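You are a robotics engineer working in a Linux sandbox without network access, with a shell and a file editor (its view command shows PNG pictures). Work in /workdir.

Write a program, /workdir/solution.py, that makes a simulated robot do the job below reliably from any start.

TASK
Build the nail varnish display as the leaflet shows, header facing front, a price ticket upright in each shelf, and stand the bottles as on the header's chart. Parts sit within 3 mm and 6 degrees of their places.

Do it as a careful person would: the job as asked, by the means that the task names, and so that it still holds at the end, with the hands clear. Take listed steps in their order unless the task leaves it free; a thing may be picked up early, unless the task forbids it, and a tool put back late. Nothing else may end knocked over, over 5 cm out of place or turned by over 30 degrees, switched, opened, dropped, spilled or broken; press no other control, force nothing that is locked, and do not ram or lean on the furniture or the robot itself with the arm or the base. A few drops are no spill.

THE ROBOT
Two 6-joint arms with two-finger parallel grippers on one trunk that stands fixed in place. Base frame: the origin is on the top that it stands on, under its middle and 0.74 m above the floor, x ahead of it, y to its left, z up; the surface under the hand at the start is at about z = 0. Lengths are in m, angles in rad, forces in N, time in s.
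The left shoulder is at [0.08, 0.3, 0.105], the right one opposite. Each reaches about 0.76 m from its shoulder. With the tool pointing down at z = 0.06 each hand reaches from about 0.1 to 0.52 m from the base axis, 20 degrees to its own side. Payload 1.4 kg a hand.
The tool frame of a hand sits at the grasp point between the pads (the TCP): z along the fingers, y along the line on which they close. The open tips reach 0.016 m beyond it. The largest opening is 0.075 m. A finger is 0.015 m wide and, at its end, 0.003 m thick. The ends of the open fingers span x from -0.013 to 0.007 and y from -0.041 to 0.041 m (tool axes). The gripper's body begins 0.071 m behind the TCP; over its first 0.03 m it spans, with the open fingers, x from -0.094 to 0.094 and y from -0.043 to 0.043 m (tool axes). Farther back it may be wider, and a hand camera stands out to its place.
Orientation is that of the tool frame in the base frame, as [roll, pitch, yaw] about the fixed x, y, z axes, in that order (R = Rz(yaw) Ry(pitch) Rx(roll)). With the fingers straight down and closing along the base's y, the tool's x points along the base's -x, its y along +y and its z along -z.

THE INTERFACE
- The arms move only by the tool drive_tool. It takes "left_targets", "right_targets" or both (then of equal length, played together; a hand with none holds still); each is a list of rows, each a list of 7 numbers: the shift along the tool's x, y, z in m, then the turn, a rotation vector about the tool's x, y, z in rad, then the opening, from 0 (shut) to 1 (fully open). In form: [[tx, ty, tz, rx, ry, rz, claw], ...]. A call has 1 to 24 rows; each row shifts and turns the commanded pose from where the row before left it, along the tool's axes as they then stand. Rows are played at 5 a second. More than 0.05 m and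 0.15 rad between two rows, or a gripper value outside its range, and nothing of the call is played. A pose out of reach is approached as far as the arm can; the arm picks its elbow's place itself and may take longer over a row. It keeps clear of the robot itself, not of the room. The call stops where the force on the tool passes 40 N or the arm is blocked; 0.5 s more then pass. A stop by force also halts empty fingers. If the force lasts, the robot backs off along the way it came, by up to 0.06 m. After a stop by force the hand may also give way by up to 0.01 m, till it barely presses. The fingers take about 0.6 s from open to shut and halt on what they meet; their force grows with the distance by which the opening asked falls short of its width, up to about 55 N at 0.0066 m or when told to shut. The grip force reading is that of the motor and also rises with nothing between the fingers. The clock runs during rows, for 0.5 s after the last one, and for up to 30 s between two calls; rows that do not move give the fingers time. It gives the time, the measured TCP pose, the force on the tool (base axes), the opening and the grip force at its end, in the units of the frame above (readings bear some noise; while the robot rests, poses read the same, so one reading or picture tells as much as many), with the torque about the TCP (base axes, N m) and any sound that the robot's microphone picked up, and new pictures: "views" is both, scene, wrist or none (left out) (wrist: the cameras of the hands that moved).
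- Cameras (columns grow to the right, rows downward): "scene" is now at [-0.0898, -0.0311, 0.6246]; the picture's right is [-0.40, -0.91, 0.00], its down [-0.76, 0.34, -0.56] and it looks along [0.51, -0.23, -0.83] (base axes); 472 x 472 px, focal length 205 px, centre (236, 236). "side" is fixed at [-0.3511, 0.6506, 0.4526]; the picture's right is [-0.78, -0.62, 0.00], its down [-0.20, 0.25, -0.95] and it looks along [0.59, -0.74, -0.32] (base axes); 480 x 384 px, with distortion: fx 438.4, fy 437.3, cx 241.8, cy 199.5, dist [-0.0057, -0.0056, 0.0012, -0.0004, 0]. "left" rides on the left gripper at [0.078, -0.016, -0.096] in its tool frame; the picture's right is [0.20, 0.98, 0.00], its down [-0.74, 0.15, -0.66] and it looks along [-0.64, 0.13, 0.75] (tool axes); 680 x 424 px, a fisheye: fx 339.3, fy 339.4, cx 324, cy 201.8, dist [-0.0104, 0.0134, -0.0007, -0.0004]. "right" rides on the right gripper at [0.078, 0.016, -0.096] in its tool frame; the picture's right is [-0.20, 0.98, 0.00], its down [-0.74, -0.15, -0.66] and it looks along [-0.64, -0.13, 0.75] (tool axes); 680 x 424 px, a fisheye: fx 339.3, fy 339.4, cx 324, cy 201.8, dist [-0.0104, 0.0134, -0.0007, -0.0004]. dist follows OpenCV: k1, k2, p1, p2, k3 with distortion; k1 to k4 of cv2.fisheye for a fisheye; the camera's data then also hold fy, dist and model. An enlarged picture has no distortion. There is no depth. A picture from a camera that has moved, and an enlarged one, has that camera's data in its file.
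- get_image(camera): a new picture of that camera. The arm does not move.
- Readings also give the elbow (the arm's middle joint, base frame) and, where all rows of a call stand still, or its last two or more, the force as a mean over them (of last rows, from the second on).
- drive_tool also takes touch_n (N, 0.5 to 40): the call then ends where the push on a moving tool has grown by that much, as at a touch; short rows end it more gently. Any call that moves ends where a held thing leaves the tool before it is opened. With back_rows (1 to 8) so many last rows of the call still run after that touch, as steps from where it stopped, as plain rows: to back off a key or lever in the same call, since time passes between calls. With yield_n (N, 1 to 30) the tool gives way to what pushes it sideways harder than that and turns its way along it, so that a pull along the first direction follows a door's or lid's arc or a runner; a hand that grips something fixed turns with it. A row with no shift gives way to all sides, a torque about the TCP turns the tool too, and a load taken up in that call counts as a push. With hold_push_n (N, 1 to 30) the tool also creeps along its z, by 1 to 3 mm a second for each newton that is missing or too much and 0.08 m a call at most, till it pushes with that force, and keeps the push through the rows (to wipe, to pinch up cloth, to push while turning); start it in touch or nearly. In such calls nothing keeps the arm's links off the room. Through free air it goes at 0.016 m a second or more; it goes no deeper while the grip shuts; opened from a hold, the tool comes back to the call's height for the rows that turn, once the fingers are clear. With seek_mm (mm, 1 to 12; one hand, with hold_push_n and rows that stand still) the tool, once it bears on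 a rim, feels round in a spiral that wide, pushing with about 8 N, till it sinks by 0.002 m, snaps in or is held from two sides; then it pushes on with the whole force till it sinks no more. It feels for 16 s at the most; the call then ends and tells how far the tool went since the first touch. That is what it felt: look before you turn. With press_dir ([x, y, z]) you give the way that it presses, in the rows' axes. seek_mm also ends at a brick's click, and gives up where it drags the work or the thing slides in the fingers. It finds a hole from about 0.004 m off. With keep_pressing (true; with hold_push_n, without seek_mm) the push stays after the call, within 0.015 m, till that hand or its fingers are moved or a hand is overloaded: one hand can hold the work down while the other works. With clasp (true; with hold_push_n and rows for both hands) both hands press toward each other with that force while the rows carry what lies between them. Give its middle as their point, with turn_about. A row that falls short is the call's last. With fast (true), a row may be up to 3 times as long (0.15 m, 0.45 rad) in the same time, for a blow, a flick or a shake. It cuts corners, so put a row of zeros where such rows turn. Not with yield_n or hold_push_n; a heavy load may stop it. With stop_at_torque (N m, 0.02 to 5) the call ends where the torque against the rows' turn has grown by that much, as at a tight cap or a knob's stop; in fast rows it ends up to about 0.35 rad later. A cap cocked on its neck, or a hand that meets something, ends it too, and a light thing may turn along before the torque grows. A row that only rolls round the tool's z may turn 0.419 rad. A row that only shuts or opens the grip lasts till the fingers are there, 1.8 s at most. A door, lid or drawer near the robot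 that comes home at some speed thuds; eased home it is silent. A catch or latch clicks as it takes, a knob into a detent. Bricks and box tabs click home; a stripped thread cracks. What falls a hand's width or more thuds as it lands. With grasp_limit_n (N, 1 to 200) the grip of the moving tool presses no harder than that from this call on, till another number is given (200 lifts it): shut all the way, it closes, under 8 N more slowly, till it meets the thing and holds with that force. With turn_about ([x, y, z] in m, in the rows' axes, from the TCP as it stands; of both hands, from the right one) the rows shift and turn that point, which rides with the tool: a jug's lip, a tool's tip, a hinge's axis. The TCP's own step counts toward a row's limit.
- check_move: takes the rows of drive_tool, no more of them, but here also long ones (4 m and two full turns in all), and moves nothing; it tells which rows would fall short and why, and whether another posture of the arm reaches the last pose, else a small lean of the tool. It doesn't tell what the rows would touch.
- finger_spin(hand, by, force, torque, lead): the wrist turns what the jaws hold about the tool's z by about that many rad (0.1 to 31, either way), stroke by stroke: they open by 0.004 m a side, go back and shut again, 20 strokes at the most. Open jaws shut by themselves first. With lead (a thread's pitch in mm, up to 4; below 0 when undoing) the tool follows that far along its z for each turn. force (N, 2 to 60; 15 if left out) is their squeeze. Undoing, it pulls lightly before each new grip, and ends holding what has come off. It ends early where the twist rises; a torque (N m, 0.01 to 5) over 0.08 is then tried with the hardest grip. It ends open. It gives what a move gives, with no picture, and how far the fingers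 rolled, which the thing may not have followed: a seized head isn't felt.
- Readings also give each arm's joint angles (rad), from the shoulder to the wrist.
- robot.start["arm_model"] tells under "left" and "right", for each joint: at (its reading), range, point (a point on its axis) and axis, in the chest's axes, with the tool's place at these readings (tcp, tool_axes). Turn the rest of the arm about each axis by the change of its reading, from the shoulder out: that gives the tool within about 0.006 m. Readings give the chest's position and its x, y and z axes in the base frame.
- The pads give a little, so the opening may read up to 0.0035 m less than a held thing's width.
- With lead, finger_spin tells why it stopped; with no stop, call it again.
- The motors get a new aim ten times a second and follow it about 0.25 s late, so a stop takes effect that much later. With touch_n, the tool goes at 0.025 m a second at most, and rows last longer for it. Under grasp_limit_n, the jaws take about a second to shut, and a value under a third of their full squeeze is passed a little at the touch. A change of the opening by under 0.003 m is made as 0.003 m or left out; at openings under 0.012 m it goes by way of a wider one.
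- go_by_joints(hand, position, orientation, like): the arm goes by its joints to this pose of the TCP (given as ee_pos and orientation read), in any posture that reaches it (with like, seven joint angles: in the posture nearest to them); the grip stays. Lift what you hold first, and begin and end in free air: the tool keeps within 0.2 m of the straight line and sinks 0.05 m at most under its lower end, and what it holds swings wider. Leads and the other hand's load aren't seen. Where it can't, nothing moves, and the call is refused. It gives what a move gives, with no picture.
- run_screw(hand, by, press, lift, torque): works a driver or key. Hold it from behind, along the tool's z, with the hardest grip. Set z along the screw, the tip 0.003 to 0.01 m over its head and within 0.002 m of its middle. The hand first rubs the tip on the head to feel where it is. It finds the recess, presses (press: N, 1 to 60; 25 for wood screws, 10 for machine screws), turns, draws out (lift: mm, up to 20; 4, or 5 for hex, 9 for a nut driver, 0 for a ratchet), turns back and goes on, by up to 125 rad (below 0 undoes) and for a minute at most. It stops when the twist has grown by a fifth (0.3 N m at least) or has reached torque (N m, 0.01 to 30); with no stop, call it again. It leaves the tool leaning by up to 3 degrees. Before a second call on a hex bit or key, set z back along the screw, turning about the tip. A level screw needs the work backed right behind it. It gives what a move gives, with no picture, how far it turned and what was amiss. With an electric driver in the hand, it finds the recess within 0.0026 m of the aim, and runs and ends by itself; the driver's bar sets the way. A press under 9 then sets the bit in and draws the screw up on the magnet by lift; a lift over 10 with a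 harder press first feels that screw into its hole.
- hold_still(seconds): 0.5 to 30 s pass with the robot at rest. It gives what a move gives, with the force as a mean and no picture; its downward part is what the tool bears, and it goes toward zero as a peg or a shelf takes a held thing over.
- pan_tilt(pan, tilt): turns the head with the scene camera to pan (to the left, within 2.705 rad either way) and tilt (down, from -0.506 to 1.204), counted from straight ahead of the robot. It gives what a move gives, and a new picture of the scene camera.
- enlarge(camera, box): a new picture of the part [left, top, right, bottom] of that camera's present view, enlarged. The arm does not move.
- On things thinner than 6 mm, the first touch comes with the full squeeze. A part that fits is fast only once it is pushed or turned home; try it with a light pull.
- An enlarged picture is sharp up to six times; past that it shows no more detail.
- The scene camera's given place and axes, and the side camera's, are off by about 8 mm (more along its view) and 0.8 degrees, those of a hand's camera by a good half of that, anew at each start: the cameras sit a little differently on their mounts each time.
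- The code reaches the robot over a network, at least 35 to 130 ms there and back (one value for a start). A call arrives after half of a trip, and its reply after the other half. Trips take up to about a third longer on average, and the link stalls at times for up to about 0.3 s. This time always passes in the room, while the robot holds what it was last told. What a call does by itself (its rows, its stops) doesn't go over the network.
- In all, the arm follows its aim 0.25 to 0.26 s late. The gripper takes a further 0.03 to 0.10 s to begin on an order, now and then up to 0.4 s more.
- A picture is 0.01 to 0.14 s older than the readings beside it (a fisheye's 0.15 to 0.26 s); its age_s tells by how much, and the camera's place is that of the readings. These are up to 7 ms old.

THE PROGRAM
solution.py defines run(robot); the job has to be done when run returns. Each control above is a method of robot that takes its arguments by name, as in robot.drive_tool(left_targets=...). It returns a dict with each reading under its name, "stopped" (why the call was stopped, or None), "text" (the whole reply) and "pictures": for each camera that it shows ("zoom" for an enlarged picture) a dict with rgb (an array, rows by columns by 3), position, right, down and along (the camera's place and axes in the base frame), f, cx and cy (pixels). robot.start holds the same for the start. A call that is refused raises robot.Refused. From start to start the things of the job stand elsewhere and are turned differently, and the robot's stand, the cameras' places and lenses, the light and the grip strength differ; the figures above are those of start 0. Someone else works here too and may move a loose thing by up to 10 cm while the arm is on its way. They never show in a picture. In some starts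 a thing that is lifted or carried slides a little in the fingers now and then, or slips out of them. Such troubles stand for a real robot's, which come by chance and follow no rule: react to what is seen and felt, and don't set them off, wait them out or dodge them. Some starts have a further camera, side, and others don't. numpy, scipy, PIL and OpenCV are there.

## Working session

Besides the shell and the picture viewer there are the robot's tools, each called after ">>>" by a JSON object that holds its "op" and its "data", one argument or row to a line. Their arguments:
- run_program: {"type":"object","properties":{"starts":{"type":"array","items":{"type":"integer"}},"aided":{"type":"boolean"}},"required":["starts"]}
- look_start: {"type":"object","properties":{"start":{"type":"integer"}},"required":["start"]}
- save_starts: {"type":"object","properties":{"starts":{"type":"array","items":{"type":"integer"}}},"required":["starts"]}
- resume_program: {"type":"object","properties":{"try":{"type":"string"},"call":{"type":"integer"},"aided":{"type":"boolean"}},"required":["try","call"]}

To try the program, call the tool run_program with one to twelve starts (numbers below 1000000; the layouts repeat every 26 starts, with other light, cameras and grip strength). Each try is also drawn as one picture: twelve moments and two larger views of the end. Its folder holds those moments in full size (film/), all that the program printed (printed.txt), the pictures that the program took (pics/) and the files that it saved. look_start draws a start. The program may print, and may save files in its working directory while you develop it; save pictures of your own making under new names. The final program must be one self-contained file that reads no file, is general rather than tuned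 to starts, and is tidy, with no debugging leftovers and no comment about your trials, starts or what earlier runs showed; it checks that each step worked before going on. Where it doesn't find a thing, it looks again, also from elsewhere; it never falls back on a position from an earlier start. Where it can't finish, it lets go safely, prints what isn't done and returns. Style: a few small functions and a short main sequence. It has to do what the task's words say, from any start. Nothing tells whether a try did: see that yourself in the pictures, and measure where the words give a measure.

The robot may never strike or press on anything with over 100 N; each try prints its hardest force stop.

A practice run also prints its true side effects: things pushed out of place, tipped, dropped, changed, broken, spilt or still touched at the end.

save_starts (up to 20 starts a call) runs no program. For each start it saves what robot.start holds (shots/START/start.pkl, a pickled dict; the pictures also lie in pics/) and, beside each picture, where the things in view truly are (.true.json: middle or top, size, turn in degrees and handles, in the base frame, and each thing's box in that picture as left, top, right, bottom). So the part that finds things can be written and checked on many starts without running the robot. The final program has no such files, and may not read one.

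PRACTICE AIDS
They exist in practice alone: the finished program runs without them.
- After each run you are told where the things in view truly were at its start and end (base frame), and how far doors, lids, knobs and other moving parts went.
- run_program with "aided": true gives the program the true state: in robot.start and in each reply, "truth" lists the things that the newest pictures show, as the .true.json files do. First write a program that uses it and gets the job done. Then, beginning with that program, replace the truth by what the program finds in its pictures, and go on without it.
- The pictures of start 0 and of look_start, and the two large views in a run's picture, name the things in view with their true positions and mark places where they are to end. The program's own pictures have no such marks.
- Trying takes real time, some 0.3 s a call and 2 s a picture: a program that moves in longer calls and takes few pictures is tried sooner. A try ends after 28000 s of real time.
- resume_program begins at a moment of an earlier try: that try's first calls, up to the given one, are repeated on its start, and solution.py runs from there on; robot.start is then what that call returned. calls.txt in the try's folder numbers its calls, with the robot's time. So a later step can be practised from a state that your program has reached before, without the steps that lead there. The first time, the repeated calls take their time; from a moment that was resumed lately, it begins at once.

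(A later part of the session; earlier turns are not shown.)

```bash
cd /workdir; cat src/3_vision.py src/4_arm.py
```

```text
# ---------------------------------------------------------------- vision

TINTS = {'pink': (305, 368, .12, .75), 'purple': (250, 305, .2, 1), 'yellow': (44, 70, .5, 1), 'white': (0, 360, 0, .3),
         'any': (0, 360, 0, 1)}


class View:
    """A pinhole picture with its camera's pose, and the balls of the robot that may hide things in it."""

    def __init__(self, image, pose, lens, balls):
        self.image = cv2.GaussianBlur(image.astype(np.float32), (0, 0), .7)
        self.pose, self.focal, self.centre, self.balls = pose, lens[0, 0], lens[:2, 2], balls
        self.size, self.maps = np.array(image.shape[1::-1]), {}

    @property
    def eye(self):
        return self.pose[:3, 3]

    def pixels(self, points):
        local = (points - self.eye) @ self.pose[:3, :3]
        return self.focal * local[..., :2] / np.maximum(local[..., 2:], 1e-4) + self.centre

    def shows(self, points):
        pixels = self.pixels(points)
        return ((pixels > 3) & (pixels < self.size - 4)).all(-1)

    def sees(self, points, boxes):
        seen = self.shows(points)
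        seen[seen] = ~behind_boxes(self.eye, points[seen], boxes, .7 * MM) & ~behind_balls(self.eye, points[seen], self.balls, 1.5 * MM)
        return seen

    def colours(self, pixels):
        spots = pixels.reshape(len(pixels), -1, 2).astype(np.float32)
        found = cv2.remap(self.image, spots, None, cv2.INTER_LINEAR, borderMode=cv2.BORDER_REPLICATE)
        return found.reshape(pixels.shape[:-1] + (3,))

    def look_up(self, table, pixels, shrink=1, layer=0):
        x, y = (np.clip((pixels[..., k] + .5) / shrink, 0, table.shape[2 - k] - 1).astype(int) for k in (0, 1))
        return table[layer, y, x]

    def tinted(self, tint, points):
        """Whether the picture has this tint at, or right beside, the points."""
        if tint not in self.maps:
            hue, saturation, value = cv2.split(cv2.cvtColor(self.image, cv2.COLOR_RGB2HSV))
            low, high, pale, deep = TINTS[tint]
            mask = ((hue - low) % 360 <= high - low) & (saturation >= pale) & (saturation <= deep) & (value > 25)
            self.maps[tint] = np.pad(ndimage.maximum_filter(mask, 5)[1:-1, 1:-1], 1)[None]
        return self.look_up(self.maps[tint], self.pixels(points))

    def edginess(self, shrink):
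        """For eight directions, how strong an edge runs that way at each pixel of the shrunken picture."""
        if shrink not in self.maps:
            small = cv2.resize(self.image, None, fx=1 / shrink, fy=1 / shrink, interpolation=cv2.INTER_AREA)
            dx, dy = cv2.Sobel(small, -1, 1, 0) / 8, cv2.Sobel(small, -1, 0, 1) / 8
            xx, xy, yy = (dx * dx).sum(-1), (dx * dy).sum(-1), (dy * dy).sum(-1)
            strength, layers = np.sqrt(xx + yy), []
            for sin, cos in ((np.sin(a), np.cos(a)) for a in np.arange(8) * np.pi / 8):
                share = (xx * sin ** 2 - 2 * xy * sin * cos + yy * cos ** 2) / (xx + yy + 1e-6)
                layers.append(np.pad(cv2.GaussianBlur(share ** 3 * strength / (strength + 8), (0, 0), 1)[1:-1, 1:-1], 1))
            self.maps[shrink] = np.array(layers, np.float32)
        return self.maps[shrink]


def facing(view, kind, poses):
    """Bottles are turned about their axis to face the camera; other parts stay as they are."""
    if kind != 'bottle':
        return poses
    eye = inv(poses) @ np.r_[view.eye, 1]
    return poses @ frame(turn=Z * np.arctan2(eye[..., :1], -eye[..., 1:2]))


def seen_edges(view, shape, pose, boxes):
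    """Points and directions, in the part's axes, of the edges in view, and their share of those that face the camera."""
    points, along, face, other_face, rounding = np.split(shape.edges, [3, 6, 9, 12], 1)
    eye = apply(inv(pose), view.eye)
    sight = unit(eye - points)
    a, b = (face * sight).sum(1), (other_face * sight).sum(1)
    outward = unit(np.cross(along, sight))
    outward *= np.sign((outward * (face + other_face)).sum(1))[:, None]
    points = points + rounding * (np.where((a * b < 0)[:, None], outward, unit(face + other_face)) - face - other_face)
    turned_to = (np.maximum(a, b) > .05) & ((a == b) | ~behind_boxes(eye, points, shape.boxes, -.4 * MM))
    seen = np.flatnonzero(turned_to)[view.sees(apply(pose, points[turned_to]), boxes)]
    return points[seen], along[seen], len(seen) / max(1, turned_to.sum())


def edge_scores(view, points, along, poses, step, faces=None):
    """How well edges lie on the picture's edges at each pose, with a tolerance of about half a step."""
    depth = max((poses[:, :3, 3].mean(0) - view.eye) @ view.pose[:3, 2], distance(poses, view.pose).mean() / 2)
    shrink = int(np.clip(round(.6 * step * view.focal / depth), 1, 8))
    scores = []
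    for some in np.array_split(poses, len(poses) // 2000 + 1):
        pixels = view.pixels(apply(some, points))
        run = view.pixels(apply(some, points + along * MM)) - pixels
        layer = np.round(np.arctan2(run[..., 1], run[..., 0]) * 8 / np.pi).astype(int) % 8
        found = view.look_up(view.edginess(shrink), pixels, shrink, layer)
        if faces is not None:
            sight = (inv(some) @ np.r_[view.eye, 1])[:, None, :3] - points
            found = found * (np.maximum((sight * faces[:, :3]).sum(-1), (sight * faces[:, 3:]).sum(-1)) > 0)
        scores.append(found.mean(1))
    return np.concatenate(scores)


def edge_offsets(view, pixels, normals, reach):
    """Places and weights of the picture's edges along each normal."""
    steps = np.arange(-reach - 2, reach + 3)
    sideways = np.array([-1.5, 0, 1.5])[:, None] * (normals[:, ::-1] * [-1, 1])[:, None, None]
    patch = view.colours(pixels[:, None, None] + steps[:, None, None] * normals[:, None, None] + sideways)
    slope = np.linalg.norm((patch[:, 2:] - patch[:, :-2]).mean(2), axis=-1) / 2
    askew = np.linalg.norm(patch[:, 2:-2, 2] - patch[:, 2:-2, 0], axis=-1) / 3
    a, b, c = slope[:, :-2], slope[:, 1:-1], slope[:, 2:]
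    peak = (b > a) & (b >= c) & (b > 1)
    weights = peak * b / (b + 2.5) * b ** 2 / (b ** 2 + 6 * askew ** 2 + 1e-6)
    return steps[2:-2] + peak * .5 * (a - c) / np.minimum(a - 2 * b + c, -1e-6), weights


class Fit:
    """A part's pose pulled from a start onto the picture's edges, and toward a guess that has the given covariance.

    It tells how well the edges match, what share of them is seen, and whether the part would be in plain view.
    Its merit also counts how many edges it accounts for.
    """

    def __init__(self, view, kind, start, guess, covariance, boxes):
        self.pose, self.quality, self.merit, self.seen, self.plain, shape = start, 0, 0, 0, False, SHAPES[kind]
        points, along, share = seen_edges(view, shape, start, boxes)
        if len(points) < 12:
            return
        prior, rows = 4 * np.linalg.inv(covariance), np.arange(len(points))
        for width in (3, 2, 1.5, 1, 1):
            world = apply(self.pose, points)
            pixels = view.pixels(world)
            normals = unit(view.pixels(apply(self.pose, points + along * 1e-4)) - pixels)[:, ::-1] * [1, -1]
            places, weights = edge_offsets(view, pixels, normals, int(2.5 * width) + 2)
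            local = (world - view.eye) @ view.pose[:3, :3]
            pull = view.focal / local[:, 2:] * np.c_[normals, -(normals * local[:, :2]).sum(1) / local[:, 2]]
            pull = pull @ view.pose[:3, :3].T @ self.pose[:3, :3]
            jacobian, drift, step = np.c_[pull, np.cross(points, pull)], offset(guess, self.pose), np.zeros(6)
            for _ in range(4):
                match = weights * np.exp(-.5 * ((places - (jacobian @ step)[:, None]) / width) ** 2)
                best = match.argmax(1)
                weighted = jacobian.T * match[rows, best] / width ** 2
                step = np.linalg.solve(weighted @ jacobian + prior, weighted @ places[rows, best] - prior @ drift)
            self.pose = self.pose @ twist(step)
        spots = apply(self.pose, shape.tinted)
        tinted = view.tinted(shape.tint, spots[view.sees(spots, boxes)])
        self.quality = match[rows, best].mean() / shape.crisp * min(1, (tinted.sum() + 2) / (.85 * len(tinted) + 2))
        self.seen, self.merit = share, self.quality * len(points) ** .4
        self.plain = share > .5 and breadth(view.eye, kind, start) > .3 and local[:, 2].mean() / view.focal < 1.15 * MM
        self.covariance = 4 * np.linalg.inv(weighted @ jacobian + prior)


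def best_apart(poses, scores, count, apart):
    """The best poses, none of which lies like a better one."""
    marks = np.c_[poses[:, :3, 3], poses[:, :3, 0] * 40 * MM]
    scores, chosen = scores.copy(), []
    while len(chosen) < count and scores.max() > 0:
        chosen.append(scores.argmax())
        scores[np.linalg.norm(marks - marks[chosen[-1]], axis=1) < apart] = 0
    return poses[chosen]


def track(view, kind, guess, covariance, boxes):
    """The best fit among poses that are drawn ever more closely round the guess."""
    turned_back = inv(facing(view, kind, guess)) @ guess
    guess, covariance = guess @ inv(turned_back), restated(covariance, turned_back)
    points, along, _ = seen_edges(view, SHAPES[kind], guess, boxes)
    starts = [guess]
    if len(points) >= 12:
        thin, root = len(points) // 120 + 1, np.linalg.cholesky(covariance)
        step = np.sqrt(np.trace(covariance[:3, :3]) + np.trace(covariance[3:, 3:]) * (points ** 2).sum(1).mean()) / 4
        draws = np.zeros((30, 6))
        for scale in .4 ** np.arange(1 + max(0, np.log(step / MM) / np.log(2.5))):
            draws = np.repeat(draws, int(30 + 120 * scale * min(1, step / (8 * MM))), 0)
            draws += scale * RANDOM.normal(size=draws.shape) @ root.T
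            scores = edge_scores(view, points[::thin], along[::thin], guess @ twist(draws), step * scale)
            draws = draws[np.argsort(-scores)[:30]]
        starts += list(best_apart(guess @ twist(draws), np.arange(30., 0, -1), 4, MM))
    fits = [Fit(view, kind, start, guess, covariance, boxes) for start in starts]
    drifts = [offset(guess, fit.pose) for fit in fits]
    best = fits[np.argmax([fit.quality - .004 * drift @ np.linalg.solve(covariance, drift) for fit, drift in zip(fits, drifts)])]
    best.pose = best.pose @ turned_back
    return best


def spread(shifts, turns):
    """A covariance from deviations in mm and degrees."""
    return np.diag(np.r_[np.multiply(shifts, MM), np.multiply(turns, DEG)] ** 2)


def resting_spread(kind):
    leans = {'side': (1, 2), 'header': (2, 1), 'ticket': (4, 1)}.get(kind, (.7, .7))
    return spread((4, 4, 2), (*leans, .01 if kind == 'bottle' else 2))


def breadth(eye, kind, poses):
    """How large a part looks from the eye, as a share of its largest face: little where it is seen edge-on."""
    size = np.ptp(SHAPES[kind].edges[:, :3], axis=0)
    return abs(unit((inv(poses) @ np.r_[eye, 1])[..., :3] - Z * size[2] / 2)) @ (size.min() / size)


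def detect(view, kind, boxes, places):
    """Fits, best first, of parts of one kind that rest at any of the places, turned any way."""
    shape, poses = SHAPES[kind], []
    places = places + Z * rest_height(kind)
    places = places[box_distance(places, boxes) > 8 * MM]
    for yaw in [0] if kind == 'bottle' else np.arange(0, 360, 4) * DEG:
        turned = apply(frame(turn=Z * yaw), shape.tinted)
        left = places[view.tinted(shape.tint, places + turned[0])]
        left = left[view.tinted(shape.tint, left[:, None] + turned).mean(1) > .8]
        poses.append(frame(left, Z * yaw))
    poses = np.concatenate(poses)
    for count, keep in ((25, 3000), (200, 1000)):
        if not len(poses):
            return []
        poses = facing(view, kind, poses)
        edges = shape.edges[::len(shape.edges) // count + 1]
        scores = edge_scores(view, edges[:, :3], edges[:, 3:6], poses, 3 * MM * (2 if count < 50 else 1), edges[:, 6:12])
        scores *= breadth(view.eye, kind, poses) ** .15
        best = np.argsort(-scores)[:keep]
        poses, scores = poses[best], scores[best]
    fits = []
    for pose in best_apart(poses, scores, 6 + 3 * COUNTS[kind], 9 * MM):
        hidden_by = np.vstack([boxes, placed(shape.holder, pose)])
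        fits.append(track(view, kind, pose, resting_spread(kind) / 4, hidden_by))
    return sorted(fits, key=lambda fit: -fit.quality * breadth(view.eye, kind, fit.pose) ** .15)


# ---------------------------------------------------------------- the arms

UPPER_ARM, FOREARM, WRIST, ELBOW_KINK = .264, .2522, .074, .2403
WRIST_TO_TCP = np.array([.044, 0, .1663])
JOINT_RANGE = np.array([(-2.5, 2.5), (-1.536, 2.059), (ELBOW_KINK + .1, 3.054), (-1.536, 1.536), (-1.536, 1.536), (-2.059, 2.059)])
PARKED = np.array([0, -27, 70, 15, 0, 0]) * DEG
FRICTION = np.array([.25, -.7, .9, -.65, .7, .55]) * DEG  # dead band of each joint, signed to shake against each other
SWING = np.outer([1.4, 1.4, 1.4, 1, .6, .2, -.1, -.4, -.4, -.4], np.eye(6)[0]) * DEG  # takes up the first joint's wide play
STIFFNESS = np.array([8, 8, 8, 2, 1, 1])  # of the joints, relative to each other
WIDEST, LENS, MOST_ROWS = 75 * MM, np.array([.078, 0, -.096]), 24


def link_poses(joints):
    """Upper arm, forearm, wrist and tool, from a point on the turning axis at shoulder height."""
    q = np.moveaxis(np.asarray(joints), -1, 0)[..., None]
    upper = frame(turn=Z * q[0]) @ frame(X * .02, Y * q[1])
    fore = upper @ frame(Z * UPPER_ARM, Y * (q[2] - ELBOW_KINK))
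    wrist = fore @ frame(Z * FOREARM, Y * (q[3] + ELBOW_KINK))
    return upper, fore, wrist, wrist @ frame(Z * WRIST, -X * q[4]) @ frame(turn=Z * q[5]) @ frame(WRIST_TO_TCP)


def joints_for(tool):
    """The inverse of link_poses; a pose out of reach gives a straight elbow."""
    axes = tool[..., :3, :3]
    x, y, z = np.moveaxis(tool[..., :3, 3] - axes @ WRIST_TO_TCP, -1, 0)
    swing = np.arctan2(y, x)
    cos, sin = np.cos(swing)[..., None], np.sin(swing)[..., None]
    out, side, up = cos * axes[..., 0, :] + sin * axes[..., 1, :], cos * axes[..., 1, :] - sin * axes[..., 0, :], axes[..., 2, :]
    pitch = np.arctan2(out[..., 2], up[..., 2]) % (2 * np.pi)
    across = np.cos(pitch)[..., None] * out - np.sin(pitch)[..., None] * up
    r, h = np.hypot(x, y) - .02 - WRIST * np.sin(pitch), z - WRIST * np.cos(pitch)
    bend = np.arccos(np.clip((r * r + h * h - UPPER_ARM ** 2 - FOREARM ** 2) / (2 * UPPER_ARM * FOREARM), -1, 1))
    shoulder = np.arctan2(r, h) - np.arctan2(FOREARM * np.sin(bend), UPPER_ARM + FOREARM * np.cos(bend))
    return np.stack([swing, shoulder, bend + ELBOW_KINK, pitch - shoulder - bend - ELBOW_KINK,
                     np.arcsin(np.clip(side[..., 2], -1, 1)), np.arctan2(-across[..., 1], across[..., 0])], -1)


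def row_of_balls(a, b, radius):
    count = int(np.linalg.norm(np.subtract(b, a)) / max(1.4 * radius, 4)) + 2
    return np.c_[np.linspace(a, b, count), np.full(count, radius)] * MM


def hand_balls(side):
    """The gripper's body, its motor and the camera on its stalk."""
    body = [row_of_balls((x, -29, -76), (x, 29, -76), 15) for x in (-82, -60, -44, -26, -7)]
    return np.vstack(body + [row_of_balls((-44, 0, -110), (-44, 0, -175), 31), row_of_balls((-85, -8, -102), (-85, 8, -102), 16),
                             row_of_balls((-15, 0, -125), (70, side * 15, -114), 8), np.array([89, side * 18, -110, 19]) * MM])


FINGER_ROWS = ((14.5, -4, 1.5), (9, -9, 2), (2, -16, 2.5), (-6, -23, 3.2), (-15, -31, 4.8), (-26, -40, 7), (-38, -52, 10),
               (-52, -75, 13), (-61, -9, 17))
FINGER_BALLS = np.vstack([row_of_balls((7 - r, way * r, z), (back, way * r, z), r) for z, back, r in FINGER_ROWS for way in (-1, 1)])
ARM_BALLS = (row_of_balls((0, 0, -60), (0, 0, 0), 50), row_of_balls((0, 0, 50), (0, 0, 264), 40),
             row_of_balls((-45, 0, 30), (0, 0, 252), 42), row_of_balls((-55, 0, 74), (55, 0, 74), 33))
STAND_BALLS, INNER_BALLS = len(ARM_BALLS[0]) + 1, sum(map(len, ARM_BALLS))
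MAST = boxes_of([(-45, 45, -45, 45, 0, 30), (-200, 25, -35, 35, 0, 700)])
# The robot keeps these balls on its hand away from its mast, its stands' plates and its upper arm.
GUARD_BALLS = np.array([(-22, 0, -18, 51), (-40, 0, -78, 70), (90, 0, -110, 22)]) * MM
GUARDED = np.vstack([MAST, boxes_of([(-103, 103, y - 115, y + 115, 0, 56) for y in (-300, 300)])])
GUARDED_ARM = np.vstack([row_of_balls((-20, 0, -10), (-20, 0, 0), 75), row_of_balls((0, 0, 50), (0, 0, 264), 44)])


def pose_of(reply, hand):
    return frame(reply[hand + '_ee_pos'], Rotation.from_euler('xyz', reply[hand + '_orientation']).as_rotvec())


class Arm:
    """One arm. Its joints and tool pose are the true ones, as far as the calibration knows them.

    The errors are six numbers each for its stand, its camera's mount, its joints, and the joints' passing play.
    """

    def __init__(self, robot, name, errors):
        self.robot, self.name, self.errors, self.hand = robot, name, errors, hand_balls(1 if name == 'right' else -1)
        points = np.array(robot.start['arm_model'][name]['point'])
        self.shoulder = frame(np.r_[points[0, :2], points[1, 2]] + robot.start['chest position'])
        self.opening, self.load, self.hold, self.bias, self.calibrated = WIDEST, None, None, np.zeros(6), False
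        self.read(robot.start)
        self.aim, self.adrift, self.pinch = self.reading, False, None

    def read(self, reply):
        self.reading = pose_of(reply, self.name)
        self.gap, self.force = reply[self.name + '_finger_gap'], np.array(reply[self.name + '_force'])
        if self.load:
            self.load.pose = self.tool @ self.hold

    @property
    def stand(self):
        return self.shoulder @ twist(self.errors[:6])

    @property
    def misreading(self):
        return self.errors[12:18] + self.errors[18:]

    @property
    def joints(self):
        return joints_for(inv(self.shoulder) @ self.reading) + self.misreading

    @property
    def aimed(self):
        return joints_for(inv(self.shoulder) @ self.aim) + self.misreading - self.bias

    @property
    def tool(self):
        return self.tool_at(self.joints)

    def tool_at(self, joints):
        return self.stand @ link_poses(joints)[3]

    def solve(self, tools):
        return joints_for(inv(self.stand) @ tools)

    def solve_leaning(self, tools, pivots, most):
        """Joints for the tool poses; where the wrist needs it, the hand is tipped outward about the pivots, by no more than most."""
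        axes = unit(np.cross(pivots - self.stand[:3, 3], Z))
        joints = np.array([self.solve(frame(pivots, axes * lean) @ frame(-pivots) @ tools) for lean in np.linspace(0, most, 5)])
        return np.take_along_axis(joints, np.minimum(self.leeway(joints), 4 * DEG).argmax(0)[None, ..., None], 0)[0]

    def leeway(self, joints):
        """How far, in rad, the joints are from their stops, from a straight elbow and from a wrist over the shoulder."""
        read = joints - self.misreading
        slopes = np.sin(np.cumsum(read[..., 1:4], -1) - [0, ELBOW_KINK, 0])
        straight = np.maximum(np.minimum(joints, read)[..., 2] - ELBOW_KINK, 0) ** 2 / 2 - DEG
        room = np.minimum(read - JOINT_RANGE[:, 0], JOINT_RANGE[:, 1] - read).min(-1)
        return np.minimum(np.minimum(room, straight), 4 * slopes @ [UPPER_ARM, FOREARM, WRIST])

    def guard_room(self, joints):
        """How far the hand is from where the robot would stop it for coming too near to itself."""
        upper, *_, tool = link_poses(joints + self.bias - self.misreading)
        centres = apply(self.shoulder @ tool, GUARD_BALLS[:, :3])
        other = np.diag([1, -1, 1, 1]) @ self.shoulder @ link_poses(PARKED)[0]
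        to_arms = [(np.linalg.norm(apply(inv(link), centres)[..., None, :] - GUARDED_ARM[:, :3], axis=-1) - GUARDED_ARM[:, 3]).min(-1)
                   for link in (self.shoulder @ upper, other)]
        return (np.min([*to_arms, box_distance(centres, GUARDED)], 0) - GUARD_BALLS[:, 3]).min(-1)

    def balls(self, joints, gap, laden=False):
        """Centres and radii of balls that cover the stand, the arm, the hand, the load if asked, and the fingers."""
        links = [self.stand @ pose for pose in link_poses(joints)]
        tool = links[-1]
        parts = [*zip([np.broadcast_to(self.stand, tool.shape)] + links, ARM_BALLS + (self.hand,)), (tool, FINGER_BALLS)]
        if laden and self.load:
            parts.insert(-1, (tool @ self.hold, SHAPES[self.load.kind].balls))
        centres = [apply(pose, balls[:, :3]) for pose, balls in parts]
        centres[-1] += np.sign(FINGER_BALLS[:, 1:2]) * (np.asarray(gap)[..., None] / 2 * tool[..., :3, 1])[..., None, :]
        return np.concatenate(centres, -2), np.concatenate([balls[:, 3] for _, balls in parts])

    def true_camera(self, given):
        """The true pose of a hand camera's picture, from the pose that came with it."""
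        lens = frame(apply(inv(self.reading), given[:3, 3]))
        return self.tool @ lens @ twist(self.errors[6:12]) @ inv(lens) @ inv(self.reading) @ given

    def rows_to(self, aims):
        """The rows toward these poses, with long steps divided, and the pose after each of them."""
        steps = [self.aim]
        for aim in aims:
            step = offset(steps[-1], aim)
            for left in range(int(max(np.linalg.norm(step[:3]) / .048, np.linalg.norm(step[3:]) / .145)) + 1, 0, -1):
                steps.append(steps[-1] @ twist(offset(steps[-1], aim) / left))
        opening = float(np.clip(self.opening / WIDEST, 0, 1))
        return [[*map(float, offset(a, b)), opening] for a, b in zip(steps, steps[1:])], steps[1:]

    def play(self, path, **options):
        """Sends a row for each set of joints, with the shortest call first. A few rows that would fall short are left out."""
        aims, left_out = list(self.shoulder @ link_poses(np.clip(np.array(path) + self.bias - self.misreading, *JOINT_RANGE.T))[3]), 0
        while aims:
            rows, aims = self.rows_to(aims)
            count = (len(rows) - 1) % MOST_ROWS + 1
            targets = {self.name + '_targets': rows[:count]}
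            short = re.search(r'fall short: rows? (\d+)', self.robot.check_move(**targets)['text'])
            if short:
                left_out += 1
                if left_out > 12 or int(short[1]) == len(aims):
                    raise Trouble(f'the {self.name} arm cannot go there')
                del aims[int(short[1]) - 1]
                continue
            reply = self.robot.drive_tool(**targets, **options)
            self.read(reply)
            self.aim, aims = self.reading if reply['stopped'] else aims[count - 1], aims[count:]
            if reply['stopped']:
                raise Trouble(f'{self.name} arm: {reply["stopped"]}')
            self.adrift |= 'out of reach' in reply['text']
            if self.adrift and self.guard_room(self.joints) > 3 * MM:
                self.take_aim(reply)

    def take_aim(self, reply):
        """After a row has fallen short, the commanded pose is unknown; this sets it to where the tool is."""
        with suppress(self.robot.Refused):
            self.read(self.robot.go_by_joints(hand=self.name, position=list(reply[self.name + '_ee_pos']),
                                              orientation=list(reply[self.name + '_orientation'])))
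            self.aim, self.adrift = pose_of(reply, self.name), False

    def glide(self, path, shake=1.):
        """Follows a path. A shake on every joint takes the friction out of them; it fades at the end and rests between calls."""
        sizes = np.broadcast_to(shake, len(path))
        sizes = np.r_[sizes[0] / 2, sizes[1:], sizes[-1] * np.array([.85, .7, .55, .4] if sizes[-1] else []), 0, 0]
        sizes[::-MOST_ROWS] = 0
        path = np.array([*path] + [path[-1]] * (len(sizes) - len(path)))
        shaken = path + (2.7 * sizes * (-1) ** np.arange(len(path)))[:, None] * FRICTION
        self.play(np.where(self.guard_room(shaken)[:, None] > 0, shaken, path))

    def line(self, step, *poses, swing=0):
        """Joints along the straight ways from where the tool is through these poses; at the first, the arm may swing in from a side."""
        legs = []
        for start, end in zip((self.tool, *poses), poses):
            move = offset(start, end)
            count = int(np.hypot(np.linalg.norm(move[:3]), .2 * np.linalg.norm(move[3:])) / step) + 1
            legs.append(self.solve(start @ twist(np.linspace(0, 1, count + 1)[1:, None] * move)))
        return np.vstack(legs[:1] + [legs[0][-1] + swing * SWING] * abs(swing) + legs[1:])

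    def give(self):
        """How the joints yield to a push on the load from below, for each metre that the load is raised by it."""
        heights = (self.tool_at(self.joints + 1e-4 * np.eye(7, 6)) @ self.hold)[:, 2, 3]
        slopes = (heights[:6] - heights[6]) / 1e-4
        return slopes / STIFFNESS / (slopes ** 2 / STIFFNESS).sum()

    def settle(self, goal, tolerance, swing=0):
        """Glides to a tool pose nearby, in free air, and learns the bias that brings the joints exactly there."""
        for gain in (.8, .5, .35):
            self.glide(self.line(4.5 * MM, *[goal] * 4, swing=swing))
            miss = offset(self.tool, goal)
            miss = np.linalg.norm(miss[:3]) + .05 * np.linalg.norm(miss[3:])
            self.bias = np.clip(self.bias + gain * min(1, miss / (2 * MM)) * (self.solve(goal) - self.joints), -1.5 * DEG, 1.5 * DEG)
            if miss < tolerance:
                break

    def holds(self, width):
        return self.gap > max(width / 4, width - 5 * MM)

    def grip(self, opening, force=200):
        self.opening = opening
        self.play([self.aimed] * (3 if force > 55 else 7), grasp_limit_n=force)
```

```bash
cd /workdir; cat src/5_world.py
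```

```text
# ---------------------------------------------------------------- what the robot knows

TABLE = (0, .75, -.95, .65)  # the stretch of x and y that is surveyed
ROBOT_FOOT = boxes_of([(0, 60, -430, 430, 0, 30), (0, 100, 175, 425, 0, 5), (0, 100, -425, -175, 0, 5)])
GOOD_FIT, LOST_FIT = .45, .3


class Thing:
    """A part, with the holder that it came in and, once it is built in, the number of its seat."""

    def __init__(self, kind, pose, eye):
        self.kind, self.pose, self.seat, self.colours, self.weights = kind, pose, None, [], []
        self.racked, self.surveyed, self.first_seen_from, self.vagueness = True, None, eye, np.inf
        self.sure, self.inspections = False, 0

    @property
    def boxes(self):
        return placed(SHAPES[self.kind].boxes, self.pose)

    @property
    def holder(self):
        return placed(SHAPES[self.kind].holder, self.levelled) if self.racked else NO_BOXES

    @property
    def levelled(self):
        return frame([*self.pose[:2, 3], rest_height(self.kind)], Z * yaw_of(self.pose))

    def sighted(self, view, pose):
        """Takes a pose that is news, or seen from nearer and steeper. A find is sure once it is seen from a second side."""
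        sight = view.eye - pose[:3, 3]
        self.sure |= unit(sight) @ unit(self.first_seen_from - pose[:3, 3]) < np.cos(15 * DEG)
        vagueness = max(.3, sight @ sight / max(sight[2], MM))
        news = distance(pose, self.pose) > 16 * MM * vagueness or pose[:3, 0] @ self.pose[:3, 0] < 0
        if vagueness < 1.2 * self.vagueness or news or self.seat is not None:
            self.pose, self.vagueness = pose, vagueness

    def note_colours(self, view, boxes):
        """Notes a bottle's colour, or those of the header's chart, apart from how brightly they are lit."""
        if self.kind in ('bottle', 'header'):
            points = apply(facing(view, self.kind, self.pose), VARNISH if self.kind == 'bottle' else CHART)
            seen, rgb = view.sees(points, boxes), view.colours(view.pixels(points))
            shades = rgb / (rgb.max(1, keepdims=True) + 30)
            if self.kind == 'bottle' and seen.mean() > .6:
                self.colours.append(np.median(shades[seen], 0))
            elif self.kind == 'header' and seen.all() and unit(points[4] - view.eye) @ self.pose[:3, 1] > .3:
                self.colours.append(shades)
            self.weights += [distance(self.pose, view.pose) ** -2] * (len(self.colours) - len(self.weights))


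def boxes_of_all(things):
    return np.vstack([NO_BOXES] + [thing.boxes for thing in things])


def camera_pose(picture):
    axes = np.c_[picture['right'], picture['down'], picture['along']]
    return frame(picture['position'], Rotation.from_matrix(axes).as_rotvec())


def lens_matrix(picture):
    return np.array([[picture['f'], 0, picture['cx'] - .5], [0, picture['f'], picture['cy'] - .5], [0, 0, 1]])


def table_mosaic(robot, balls):
    """Enlarged pieces of the scene camera's picture, joined into a view straight down with 1 mm to a pixel."""
    whole = robot.get_image(camera='scene')['pictures']['scene']
    eye, side = np.array(whole['position']), whole['rgb'].shape[1] // 4
    pose, lens = frame(eye, np.pi * unit(X - Y)), dict(f=eye[2] / MM, cx=(TABLE[3] - eye[1]) / MM, cy=800 - eye[0] / MM)
    wide = View(whole['rgb'], camera_pose(whole), lens_matrix(whole), balls)
    table = grid(np.arange(.05, TABLE[1], .02), np.arange(*TABLE[2:], .02), [0])
    corners = np.unique(wide.pixels(table[wide.shows(table)]) // side, axis=0).astype(int) * side
    pieces = [robot.enlarge(camera='scene', box=[x, y, x + side, y + side])['pictures']['zoom'] for x, y in corners.tolist()]
    mosaic = None
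    for piece in [whole] + pieces:
        warp = lens_matrix(piece) @ camera_pose(piece)[:3, :3].T @ pose[:3, :3] @ inv(lens_matrix(lens))
        image = np.dstack([piece['rgb'], np.ones(piece['rgb'].shape[:2])]).astype(np.float32)
        image = cv2.warpPerspective(image, warp, (1600, 900), flags=cv2.INTER_LINEAR | cv2.WARP_INVERSE_MAP)
        image, covered = image[..., :3], image[..., 3] > .999
        if mosaic is None:
            mosaic = image
        elif covered.any():
            mosaic[covered] = image[covered] * mosaic[covered].mean() / image[covered].mean()
    return View(mosaic, pose, lens_matrix(lens), balls)


class Room:
    """Everything that is no part of the job, as tall as it could be from how it covers the bare table in the mosaic."""
    CELL, CORNER = 10 * MM, np.array([-.3, TABLE[2], 0])
    CELLS = CORNER + CELL * grid(range(115), range(160), range(60)).reshape(115, 160, 60, 3)

    def __init__(self, view):
        self.view, self.fields = view, {}
        self.floor = grid(np.arange(*TABLE[:2], 5 * MM), np.arange(*TABLE[2:], 5 * MM), [0]).reshape(150, -1, 3)
        hue, saturation, value = cv2.split(cv2.cvtColor(view.colours(view.pixels(self.floor)), cv2.COLOR_RGB2HSV))
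        tints = np.dstack([np.cos(hue * DEG), np.sin(hue * DEG)]) * saturation[..., None]
        middle = (self.floor[..., 0] < .5) & (abs(self.floor[..., 1]) < .4)
        usual = np.median(tints[middle], 0)
        unlike = np.linalg.norm(tints - usual, axis=-1) / np.linalg.norm(usual) + (value < .35 * np.median(value[middle]))
        self.armed = behind_balls(view.eye, self.floor, view.balls, 25 * MM)
        self.on_table = np.maximum.accumulate(((unlike < .18) & ~self.armed).sum(0) > 6)  # a wall stands at its right end
        self.bare = ndimage.median_filter(unlike < .35, 3) & self.on_table

    def places(self, reach, boxes):
        """Points of the table, 3 mm apart, that are within reach of where it is bare or hidden by the boxes."""
        near = ndimage.distance_transform_edt(~self.free_floor(boxes)) * 5 * MM <= reach
        points = grid(np.arange(.02, TABLE[1], 3 * MM), np.arange(*TABLE[2:], 3 * MM), [0])
        return points[self.on_floor(near, points)]

    def hiding_places(self, boxes):
        """Points of the table where the mosaic shows something else, and where nothing known stands."""
        points = self.places(.03, boxes)[::23]
        return points[~self.on_floor(self.bare, points) & (box_distance(points, boxes) > 15 * MM)]

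    def free_floor(self, boxes):
        hidden = self.armed | behind_boxes(self.view.eye, self.floor, boxes, 14 * MM)
        nearest = ndimage.distance_transform_edt(hidden, (5, 1), return_distances=False, return_indices=True)
        return self.bare[tuple(nearest)] & self.on_table

    def on_floor(self, mask, points):
        cells = np.round((points[..., :2] - self.floor[0, 0, :2]) / (5 * MM)).astype(int) + 1
        return np.pad(mask, 1)[np.clip(cells[..., 0], 1, len(mask) + 1), np.clip(cells[..., 1], 0, mask.shape[1] + 1)]

    def rebuild(self, boxes, arms):
        """For each arm, a field of distances to the room, the mast and the other arm where that is parked."""
        cells, eye, ahead = self.CELLS, self.view.eye, np.clip(self.CELLS, [.04, -1, 0], [1, 1, .5])
        covered = ~self.on_floor(self.free_floor(boxes), eye + (ahead - eye) * eye[2] / (eye[2] - ahead[..., 2:]))
        filled = np.logical_and.accumulate(covered, 2)
        filled[..., 15:] = ndimage.grey_opening(filled[..., 15:], (4, 4, 1))  # what is thin is not taken to be tall
        for level in range(60):  # the leaflets at the back lean away
            filled[80:, :, level] &= np.roll(filled[..., level], round(level * np.tan(20 * DEG)), 0)[80:]
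        filled |= box_distance(cells, MAST) == 0
        for arm, other in (arms, arms[::-1]):
            taken = filled.copy()
            for centre, radius in zip(*other.balls(PARKED, WIDEST)):
                i, j, k = (slice(max(0, n - 6), n + 7) for n in np.round((centre - self.CORNER) / self.CELL).astype(int))
                taken[i, j, k] |= np.linalg.norm(cells[i, j, k] - centre, axis=-1) < radius + self.CELL
            self.fields[arm.name] = (ndimage.distance_transform_edt(~taken) - .5).astype(np.float32) * self.CELL

    def block(self, boxes):
        for field in self.fields.values():
            field[..., :20] = np.minimum(field[..., :20], box_distance(self.CELLS[:, :, :20], boxes))

    def clearance(self, arm, points):
        cells = np.moveaxis((points - self.CORNER) / self.CELL, -1, 0)
        return ndimage.map_coordinates(self.fields[arm.name], cells, order=1, mode='nearest')


class World:
    """The things, the room and the arms, with a Kalman filter over the arms' errors and the place of the display's base."""

    def __init__(self, robot):
        self.robot, self.things, self.holders, self.room, self.site = robot, [], ROBOT_FOOT[1:], None, None
        self.errors, self.covariance, self.scene_error, self.setbacks = np.zeros(54), np.zeros((54, 54)), np.eye(4), 0
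        self.arms = [Arm(robot, name, self.errors[24 * k:24 * k + 24]) for k, name in enumerate(('left', 'right'))]
        own = block_diag(spread((7,) * 3, (.5,) * 3), spread((4,) * 3, (1,) * 3), np.eye(6) * (2.2 * DEG) ** 2)
        self.covariance[:42, :42] = block_diag(own, np.zeros((6, 6)), own)
        stands = np.r_[0:6, 24:30]
        shared = np.vstack([np.block([[np.eye(3), -np.cross(arm.shoulder[:3, 3], np.eye(3)).T], [np.zeros((3, 3)), np.eye(3)]])
                            for arm in self.arms])
        self.covariance[np.ix_(stands, stands)] += shared @ spread((10, 10, 3), (1.4, 1.4, 1)) @ shared.T

    def of(self, kind):
        return [thing for thing in self.things if thing.kind == kind]

    def loose(self, kind):
        return [thing for thing in self.of(kind) if thing.seat is None]

    def seated(self, kind, number):
        return next((thing for thing in self.of(kind) if thing.seat == number), None)

    def seat(self, kind, number):
        return self.base.pose @ SEATS[kind][number]

    def empty_seats(self):
        return [step for step in STEPS if not self.seated(*step)]

    def holding(self, thing):
        return any(arm.load is thing for arm in self.arms)

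    def movable(self, *without):
        """The things that can be put aside."""
        return [thing for thing in self.loose('bottle') + self.loose('shelf') if thing not in without]

    def missing(self):
        return [kind for kind, count in COUNTS.items() if len(self.of(kind)) < count]

    def doubtful(self):
        """The things that need another look: unconfirmed finds, and those whose colours are wanted."""
        coloured = self.loose('bottle') + [header for header in self.of('header') if header.seat is not None]
        return [thing for thing in self.things if not thing.sure or thing in coloured and not thing.colours]

    @property
    def ready_arms(self):
        return [arm for arm in self.arms if arm.calibrated]

    @property
    def base(self):
        return self.of('base')[0]

    def boxes(self, *without):
        return np.vstack([self.holders, *(thing.holder for thing in self.things),
                          boxes_of_all(thing for thing in self.things if thing not in without)])

    def robot_balls(self):
        return np.vstack([np.column_stack(arm.balls(arm.joints, arm.gap)) for arm in self.arms])

    def survey(self):
        """Finds the things and the room with the scene camera, while the arms are parked."""
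        view = table_mosaic(self.robot, self.robot_balls())
        view.pose = view.pose @ self.scene_error
        self.room = Room(view)
        if self.of('base'):
            self.find_display(view)
        fits = self.observe(view, [thing for thing in self.things if thing.kind != 'base' and not self.holding(thing)])
        self.discover(view)
        for thing in self.things:
            thing.surveyed = thing.pose if thing not in fits else fits[thing].pose if fits[thing].quality > GOOD_FIT else None
        self.map_room()

    def find_display(self, view):
        """Follows the base, with all that is built on it, if it has been shifted."""
        boxes = self.boxes(self.base, *(thing for thing in self.things if thing.seat is not None))
        near, *far = (track(view, 'base', self.base.pose, spread((size, size, 2), (.3, .3, size / 3)), boxes) for size in (4, 20, 50, 50))
        far = max(far, key=lambda fit: fit.quality)
        if far.quality > max(near.quality + .1, LOST_FIT):
            self.shift_display(far.pose)

    def shift_display(self, pose):
        self.move_base(frame([*pose[:2, 3], 0], Z * yaw_of(pose)))
        self.forget(48, spread((8, 8, 0), (0, 0, 3)))

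    def align_scene(self):
        """Corrects the scene camera's pose so that it agrees with the hands' cameras on where the things are."""
        def misses(error):
            view.pose = given @ twist(error)
            return np.r_[(view.pixels(points) - pixels).ravel() / 4, error / np.repeat([10 * MM, DEG], 3)]

        view, given = self.room.view, self.room.view.pose
        pairs = [[apply(pose, SHAPES[thing.kind].balls[[0, -1], :3]) for pose in (thing.pose, thing.surveyed)]
                 for thing in self.things if thing.surveyed is not None]
        points, pixels = np.vstack([pair[0] for pair in pairs]), view.pixels(np.vstack([pair[1] for pair in pairs]))
        error = twist(least_squares(misses, np.zeros(6), loss='soft_l1').x)
        view.pose, self.scene_error = given @ error, self.scene_error @ error
        self.room = Room(view)

    def map_room(self):
        self.room.rebuild(np.vstack([self.boxes(), ROBOT_FOOT[:1]]), self.arms)

    def look(self, arm, things=None):
        """Takes a picture with a hand's camera and learns from it, of these things or of all; gives the view and the fits."""
        picture = self.robot.enlarge(camera=arm.name, box=[112, 0, 536, 424])['pictures']['zoom']
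        given = camera_pose(picture)
        self.forget(24 * self.arms.index(arm) + 18, np.eye(6) * (.12 * DEG) ** 2)
        view = View(picture['rgb'], arm.true_camera(given), lens_matrix(picture), self.robot_balls())
        fits = {}
        if self.of('base'):
            fits[self.base] = self.calibrate(arm, given, view)
            view.pose, view.balls = arm.true_camera(given), self.robot_balls()
        if arm.load:
            fits[arm.load] = self.follow_load(arm, view)
        if arm.calibrated:
            fits.update(self.observe(view, [thing for thing in (self.things if things is None else things) if thing not in fits]))
            if things is None:
                self.discover(view)
        return view, fits

    def follow_load(self, arm, view):
        """Finds how the load lies in the fingers, where it may have slid."""
        guess, boxes = arm.tool @ arm.hold, self.boxes(arm.load)
        near, *far = (track(view, arm.load.kind, guess, restated(spread((shift, 1, shift), (1, turn, 1)), inv(arm.hold)), boxes)
                      for shift, turn in ((3, 3), (6, 10), (5, 22)))
        fit = max([near] + far, key=lambda fit: fit.quality + .08 * (fit is near))
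        if fit.quality > GOOD_FIT:
            arm.load.pose, arm.hold = fit.pose, inv(arm.tool) @ fit.pose
        return fit

    def forget(self, first, covariance):
        """Starts six of the filter's numbers afresh."""
        part = slice(first, first + 6)
        self.errors[part] = self.covariance[part] = self.covariance[:, part] = 0
        self.covariance[part, part] = covariance

    def calibrate(self, arm, given, view):
        """Corrects the arm's errors and the base's place from where the base appears in the view."""
        def miss(errors):
            self.errors[:] = errors
            return offset(self.base.pose @ twist(errors[48:]), arm.true_camera(given) @ seen)

        seen, errors = inv(view.pose) @ self.base.pose, self.errors.copy()
        slopes = np.array([miss(errors + step) for step in 1e-5 * np.eye(len(errors))]).T / 1e-5
        self.errors[:] = errors
        self.covariance[48:, 48:] += spread((.2, .2, 0), (0, 0, .1))
        expected = slopes @ self.covariance @ slopes.T
        fit = track(view, 'base', self.base.pose, expected + spread((3, 3, 1), (.3, .3, 1)), self.boxes(self.base))
        if fit.quality < GOOD_FIT or fit.seen < .1:
            return fit
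        seen, self.base.sure = inv(view.pose) @ fit.pose, True
        if miss(errors) @ np.linalg.solve(expected + fit.covariance, miss(errors)) > 30:
            self.covariance[48:, 48:] += spread((5, 5, 0), (0, 0, 2))
        gain = self.covariance @ slopes.T @ inv(slopes @ self.covariance @ slopes.T + fit.covariance)
        for _ in range(3):
            now = self.errors.copy()
            self.errors[:] = errors - gain @ (miss(now) - slopes @ (now - errors))
        self.covariance -= gain @ slopes @ self.covariance
        self.covariance = (self.covariance + self.covariance.T) / 2
        self.move_base(self.base.pose @ twist(self.errors[48:]))
        self.errors[48:] = 0
        return fit

    def move_base(self, pose):
        change = pose @ inv(self.base.pose)
        for thing in self.things:
            if thing.kind == 'base' or thing.seat is not None:
                thing.pose = change @ thing.pose

    def locate(self, view, thing):
        """Fits a thing near where it should be; one that has not been handled yet may also stand the other way round."""
        boxes, covariance = self.boxes(thing), resting_spread(thing.kind) * (1 if thing.sure else 4)
        if thing.seat is not None:
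            fit = track(view, thing.kind, self.seat(thing.kind, thing.seat), spread((2, 2, 2), (1.2, 1.2, 1)), boxes)
            wide = fit if thing.sure else track(view, thing.kind, thing.pose, spread((4, 4, 7), (4, 4, 2)), boxes)
            return wide if wide.quality > fit.quality + .2 else fit
        guess = thing.pose if abs(thing.pose[2, 3] - rest_height(thing.kind)) > 12 * MM else thing.levelled
        fit = track(view, thing.kind, guess, covariance, boxes)
        if thing.racked and fit.plain and thing.kind in ('side', 'shelf', 'header'):
            turned = track(view, thing.kind, guess @ frame(turn=Z * np.pi), 4 * resting_spread(thing.kind), boxes)
            return turned if turned.plain and turned.merit > 1.15 * fit.merit else fit
        return fit

    def observe(self, view, things):
        """Fits those of the things that should be in view; a loose one that is plainly not there is forgotten."""
        fits = {}
        for thing in things:
            fit = fits[thing] = self.locate(view, thing)
            if fit.quality > GOOD_FIT and (fit.seen > .15 if thing.sure or thing.seat is not None else fit.plain):
                thing.sighted(view, fit.pose)
                thing.note_colours(view, self.boxes(thing))
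            elif fit.quality < LOST_FIT and fit.plain and thing.seat is None and not self.holding(thing):
                self.remove(thing)
        return fits

    def discover(self, view):
        """Searches the view for the things that are not yet known."""
        for kind in sorted(self.missing(), key=('base', 'header', 'side', 'ticket', 'bottle', 'shelf').index):
            reach = {'base': .1, 'side': .08, 'header': .06, 'bottle': .02}.get(kind, .04) * (1 + self.setbacks / 2)
            places = self.room.places(reach, self.boxes())
            for fit in detect(view, kind, self.boxes(), places[view.shows(places)]):
                thing = Thing(kind, fit.pose, view.eye)
                apart = box_distance(apply(fit.pose, SHAPES[kind].balls[:, :3]), boxes_of_all(self.things)) > SHAPES[kind].balls[:, 3]
                if fit.quality > GOOD_FIT and fit.plain and apart.all() and kind in self.missing():
                    self.things.append(thing)
                    thing.pose = self.locate(view, thing).pose
                    thing.sighted(view, thing.levelled)
                    thing.note_colours(view, self.boxes(thing))

    def remove(self, thing):
        """Forgets a thing; the arms keep off its place until the room is mapped anew."""
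        self.things = [other for other in self.things if other is not thing]
        self.room.block(np.vstack([thing.boxes, thing.holder]))

    def bottle_seats(self):
        """Matches the loose bottles' colours to the chart's dots for the seats that are still empty."""
        bottles, seats = self.loose('bottle'), [n for n in range(COUNTS['bottle']) if not self.seated('bottle', n)]
        chart, *colours = (np.average(thing.colours, 0, thing.weights) for thing in self.of('header') + bottles)
        rows, columns = linear_sum_assignment(((chart[seats, None] - colours) ** 2).sum(-1))
        return {seats[row]: bottles[column] for row, column in zip(rows, columns)}
```

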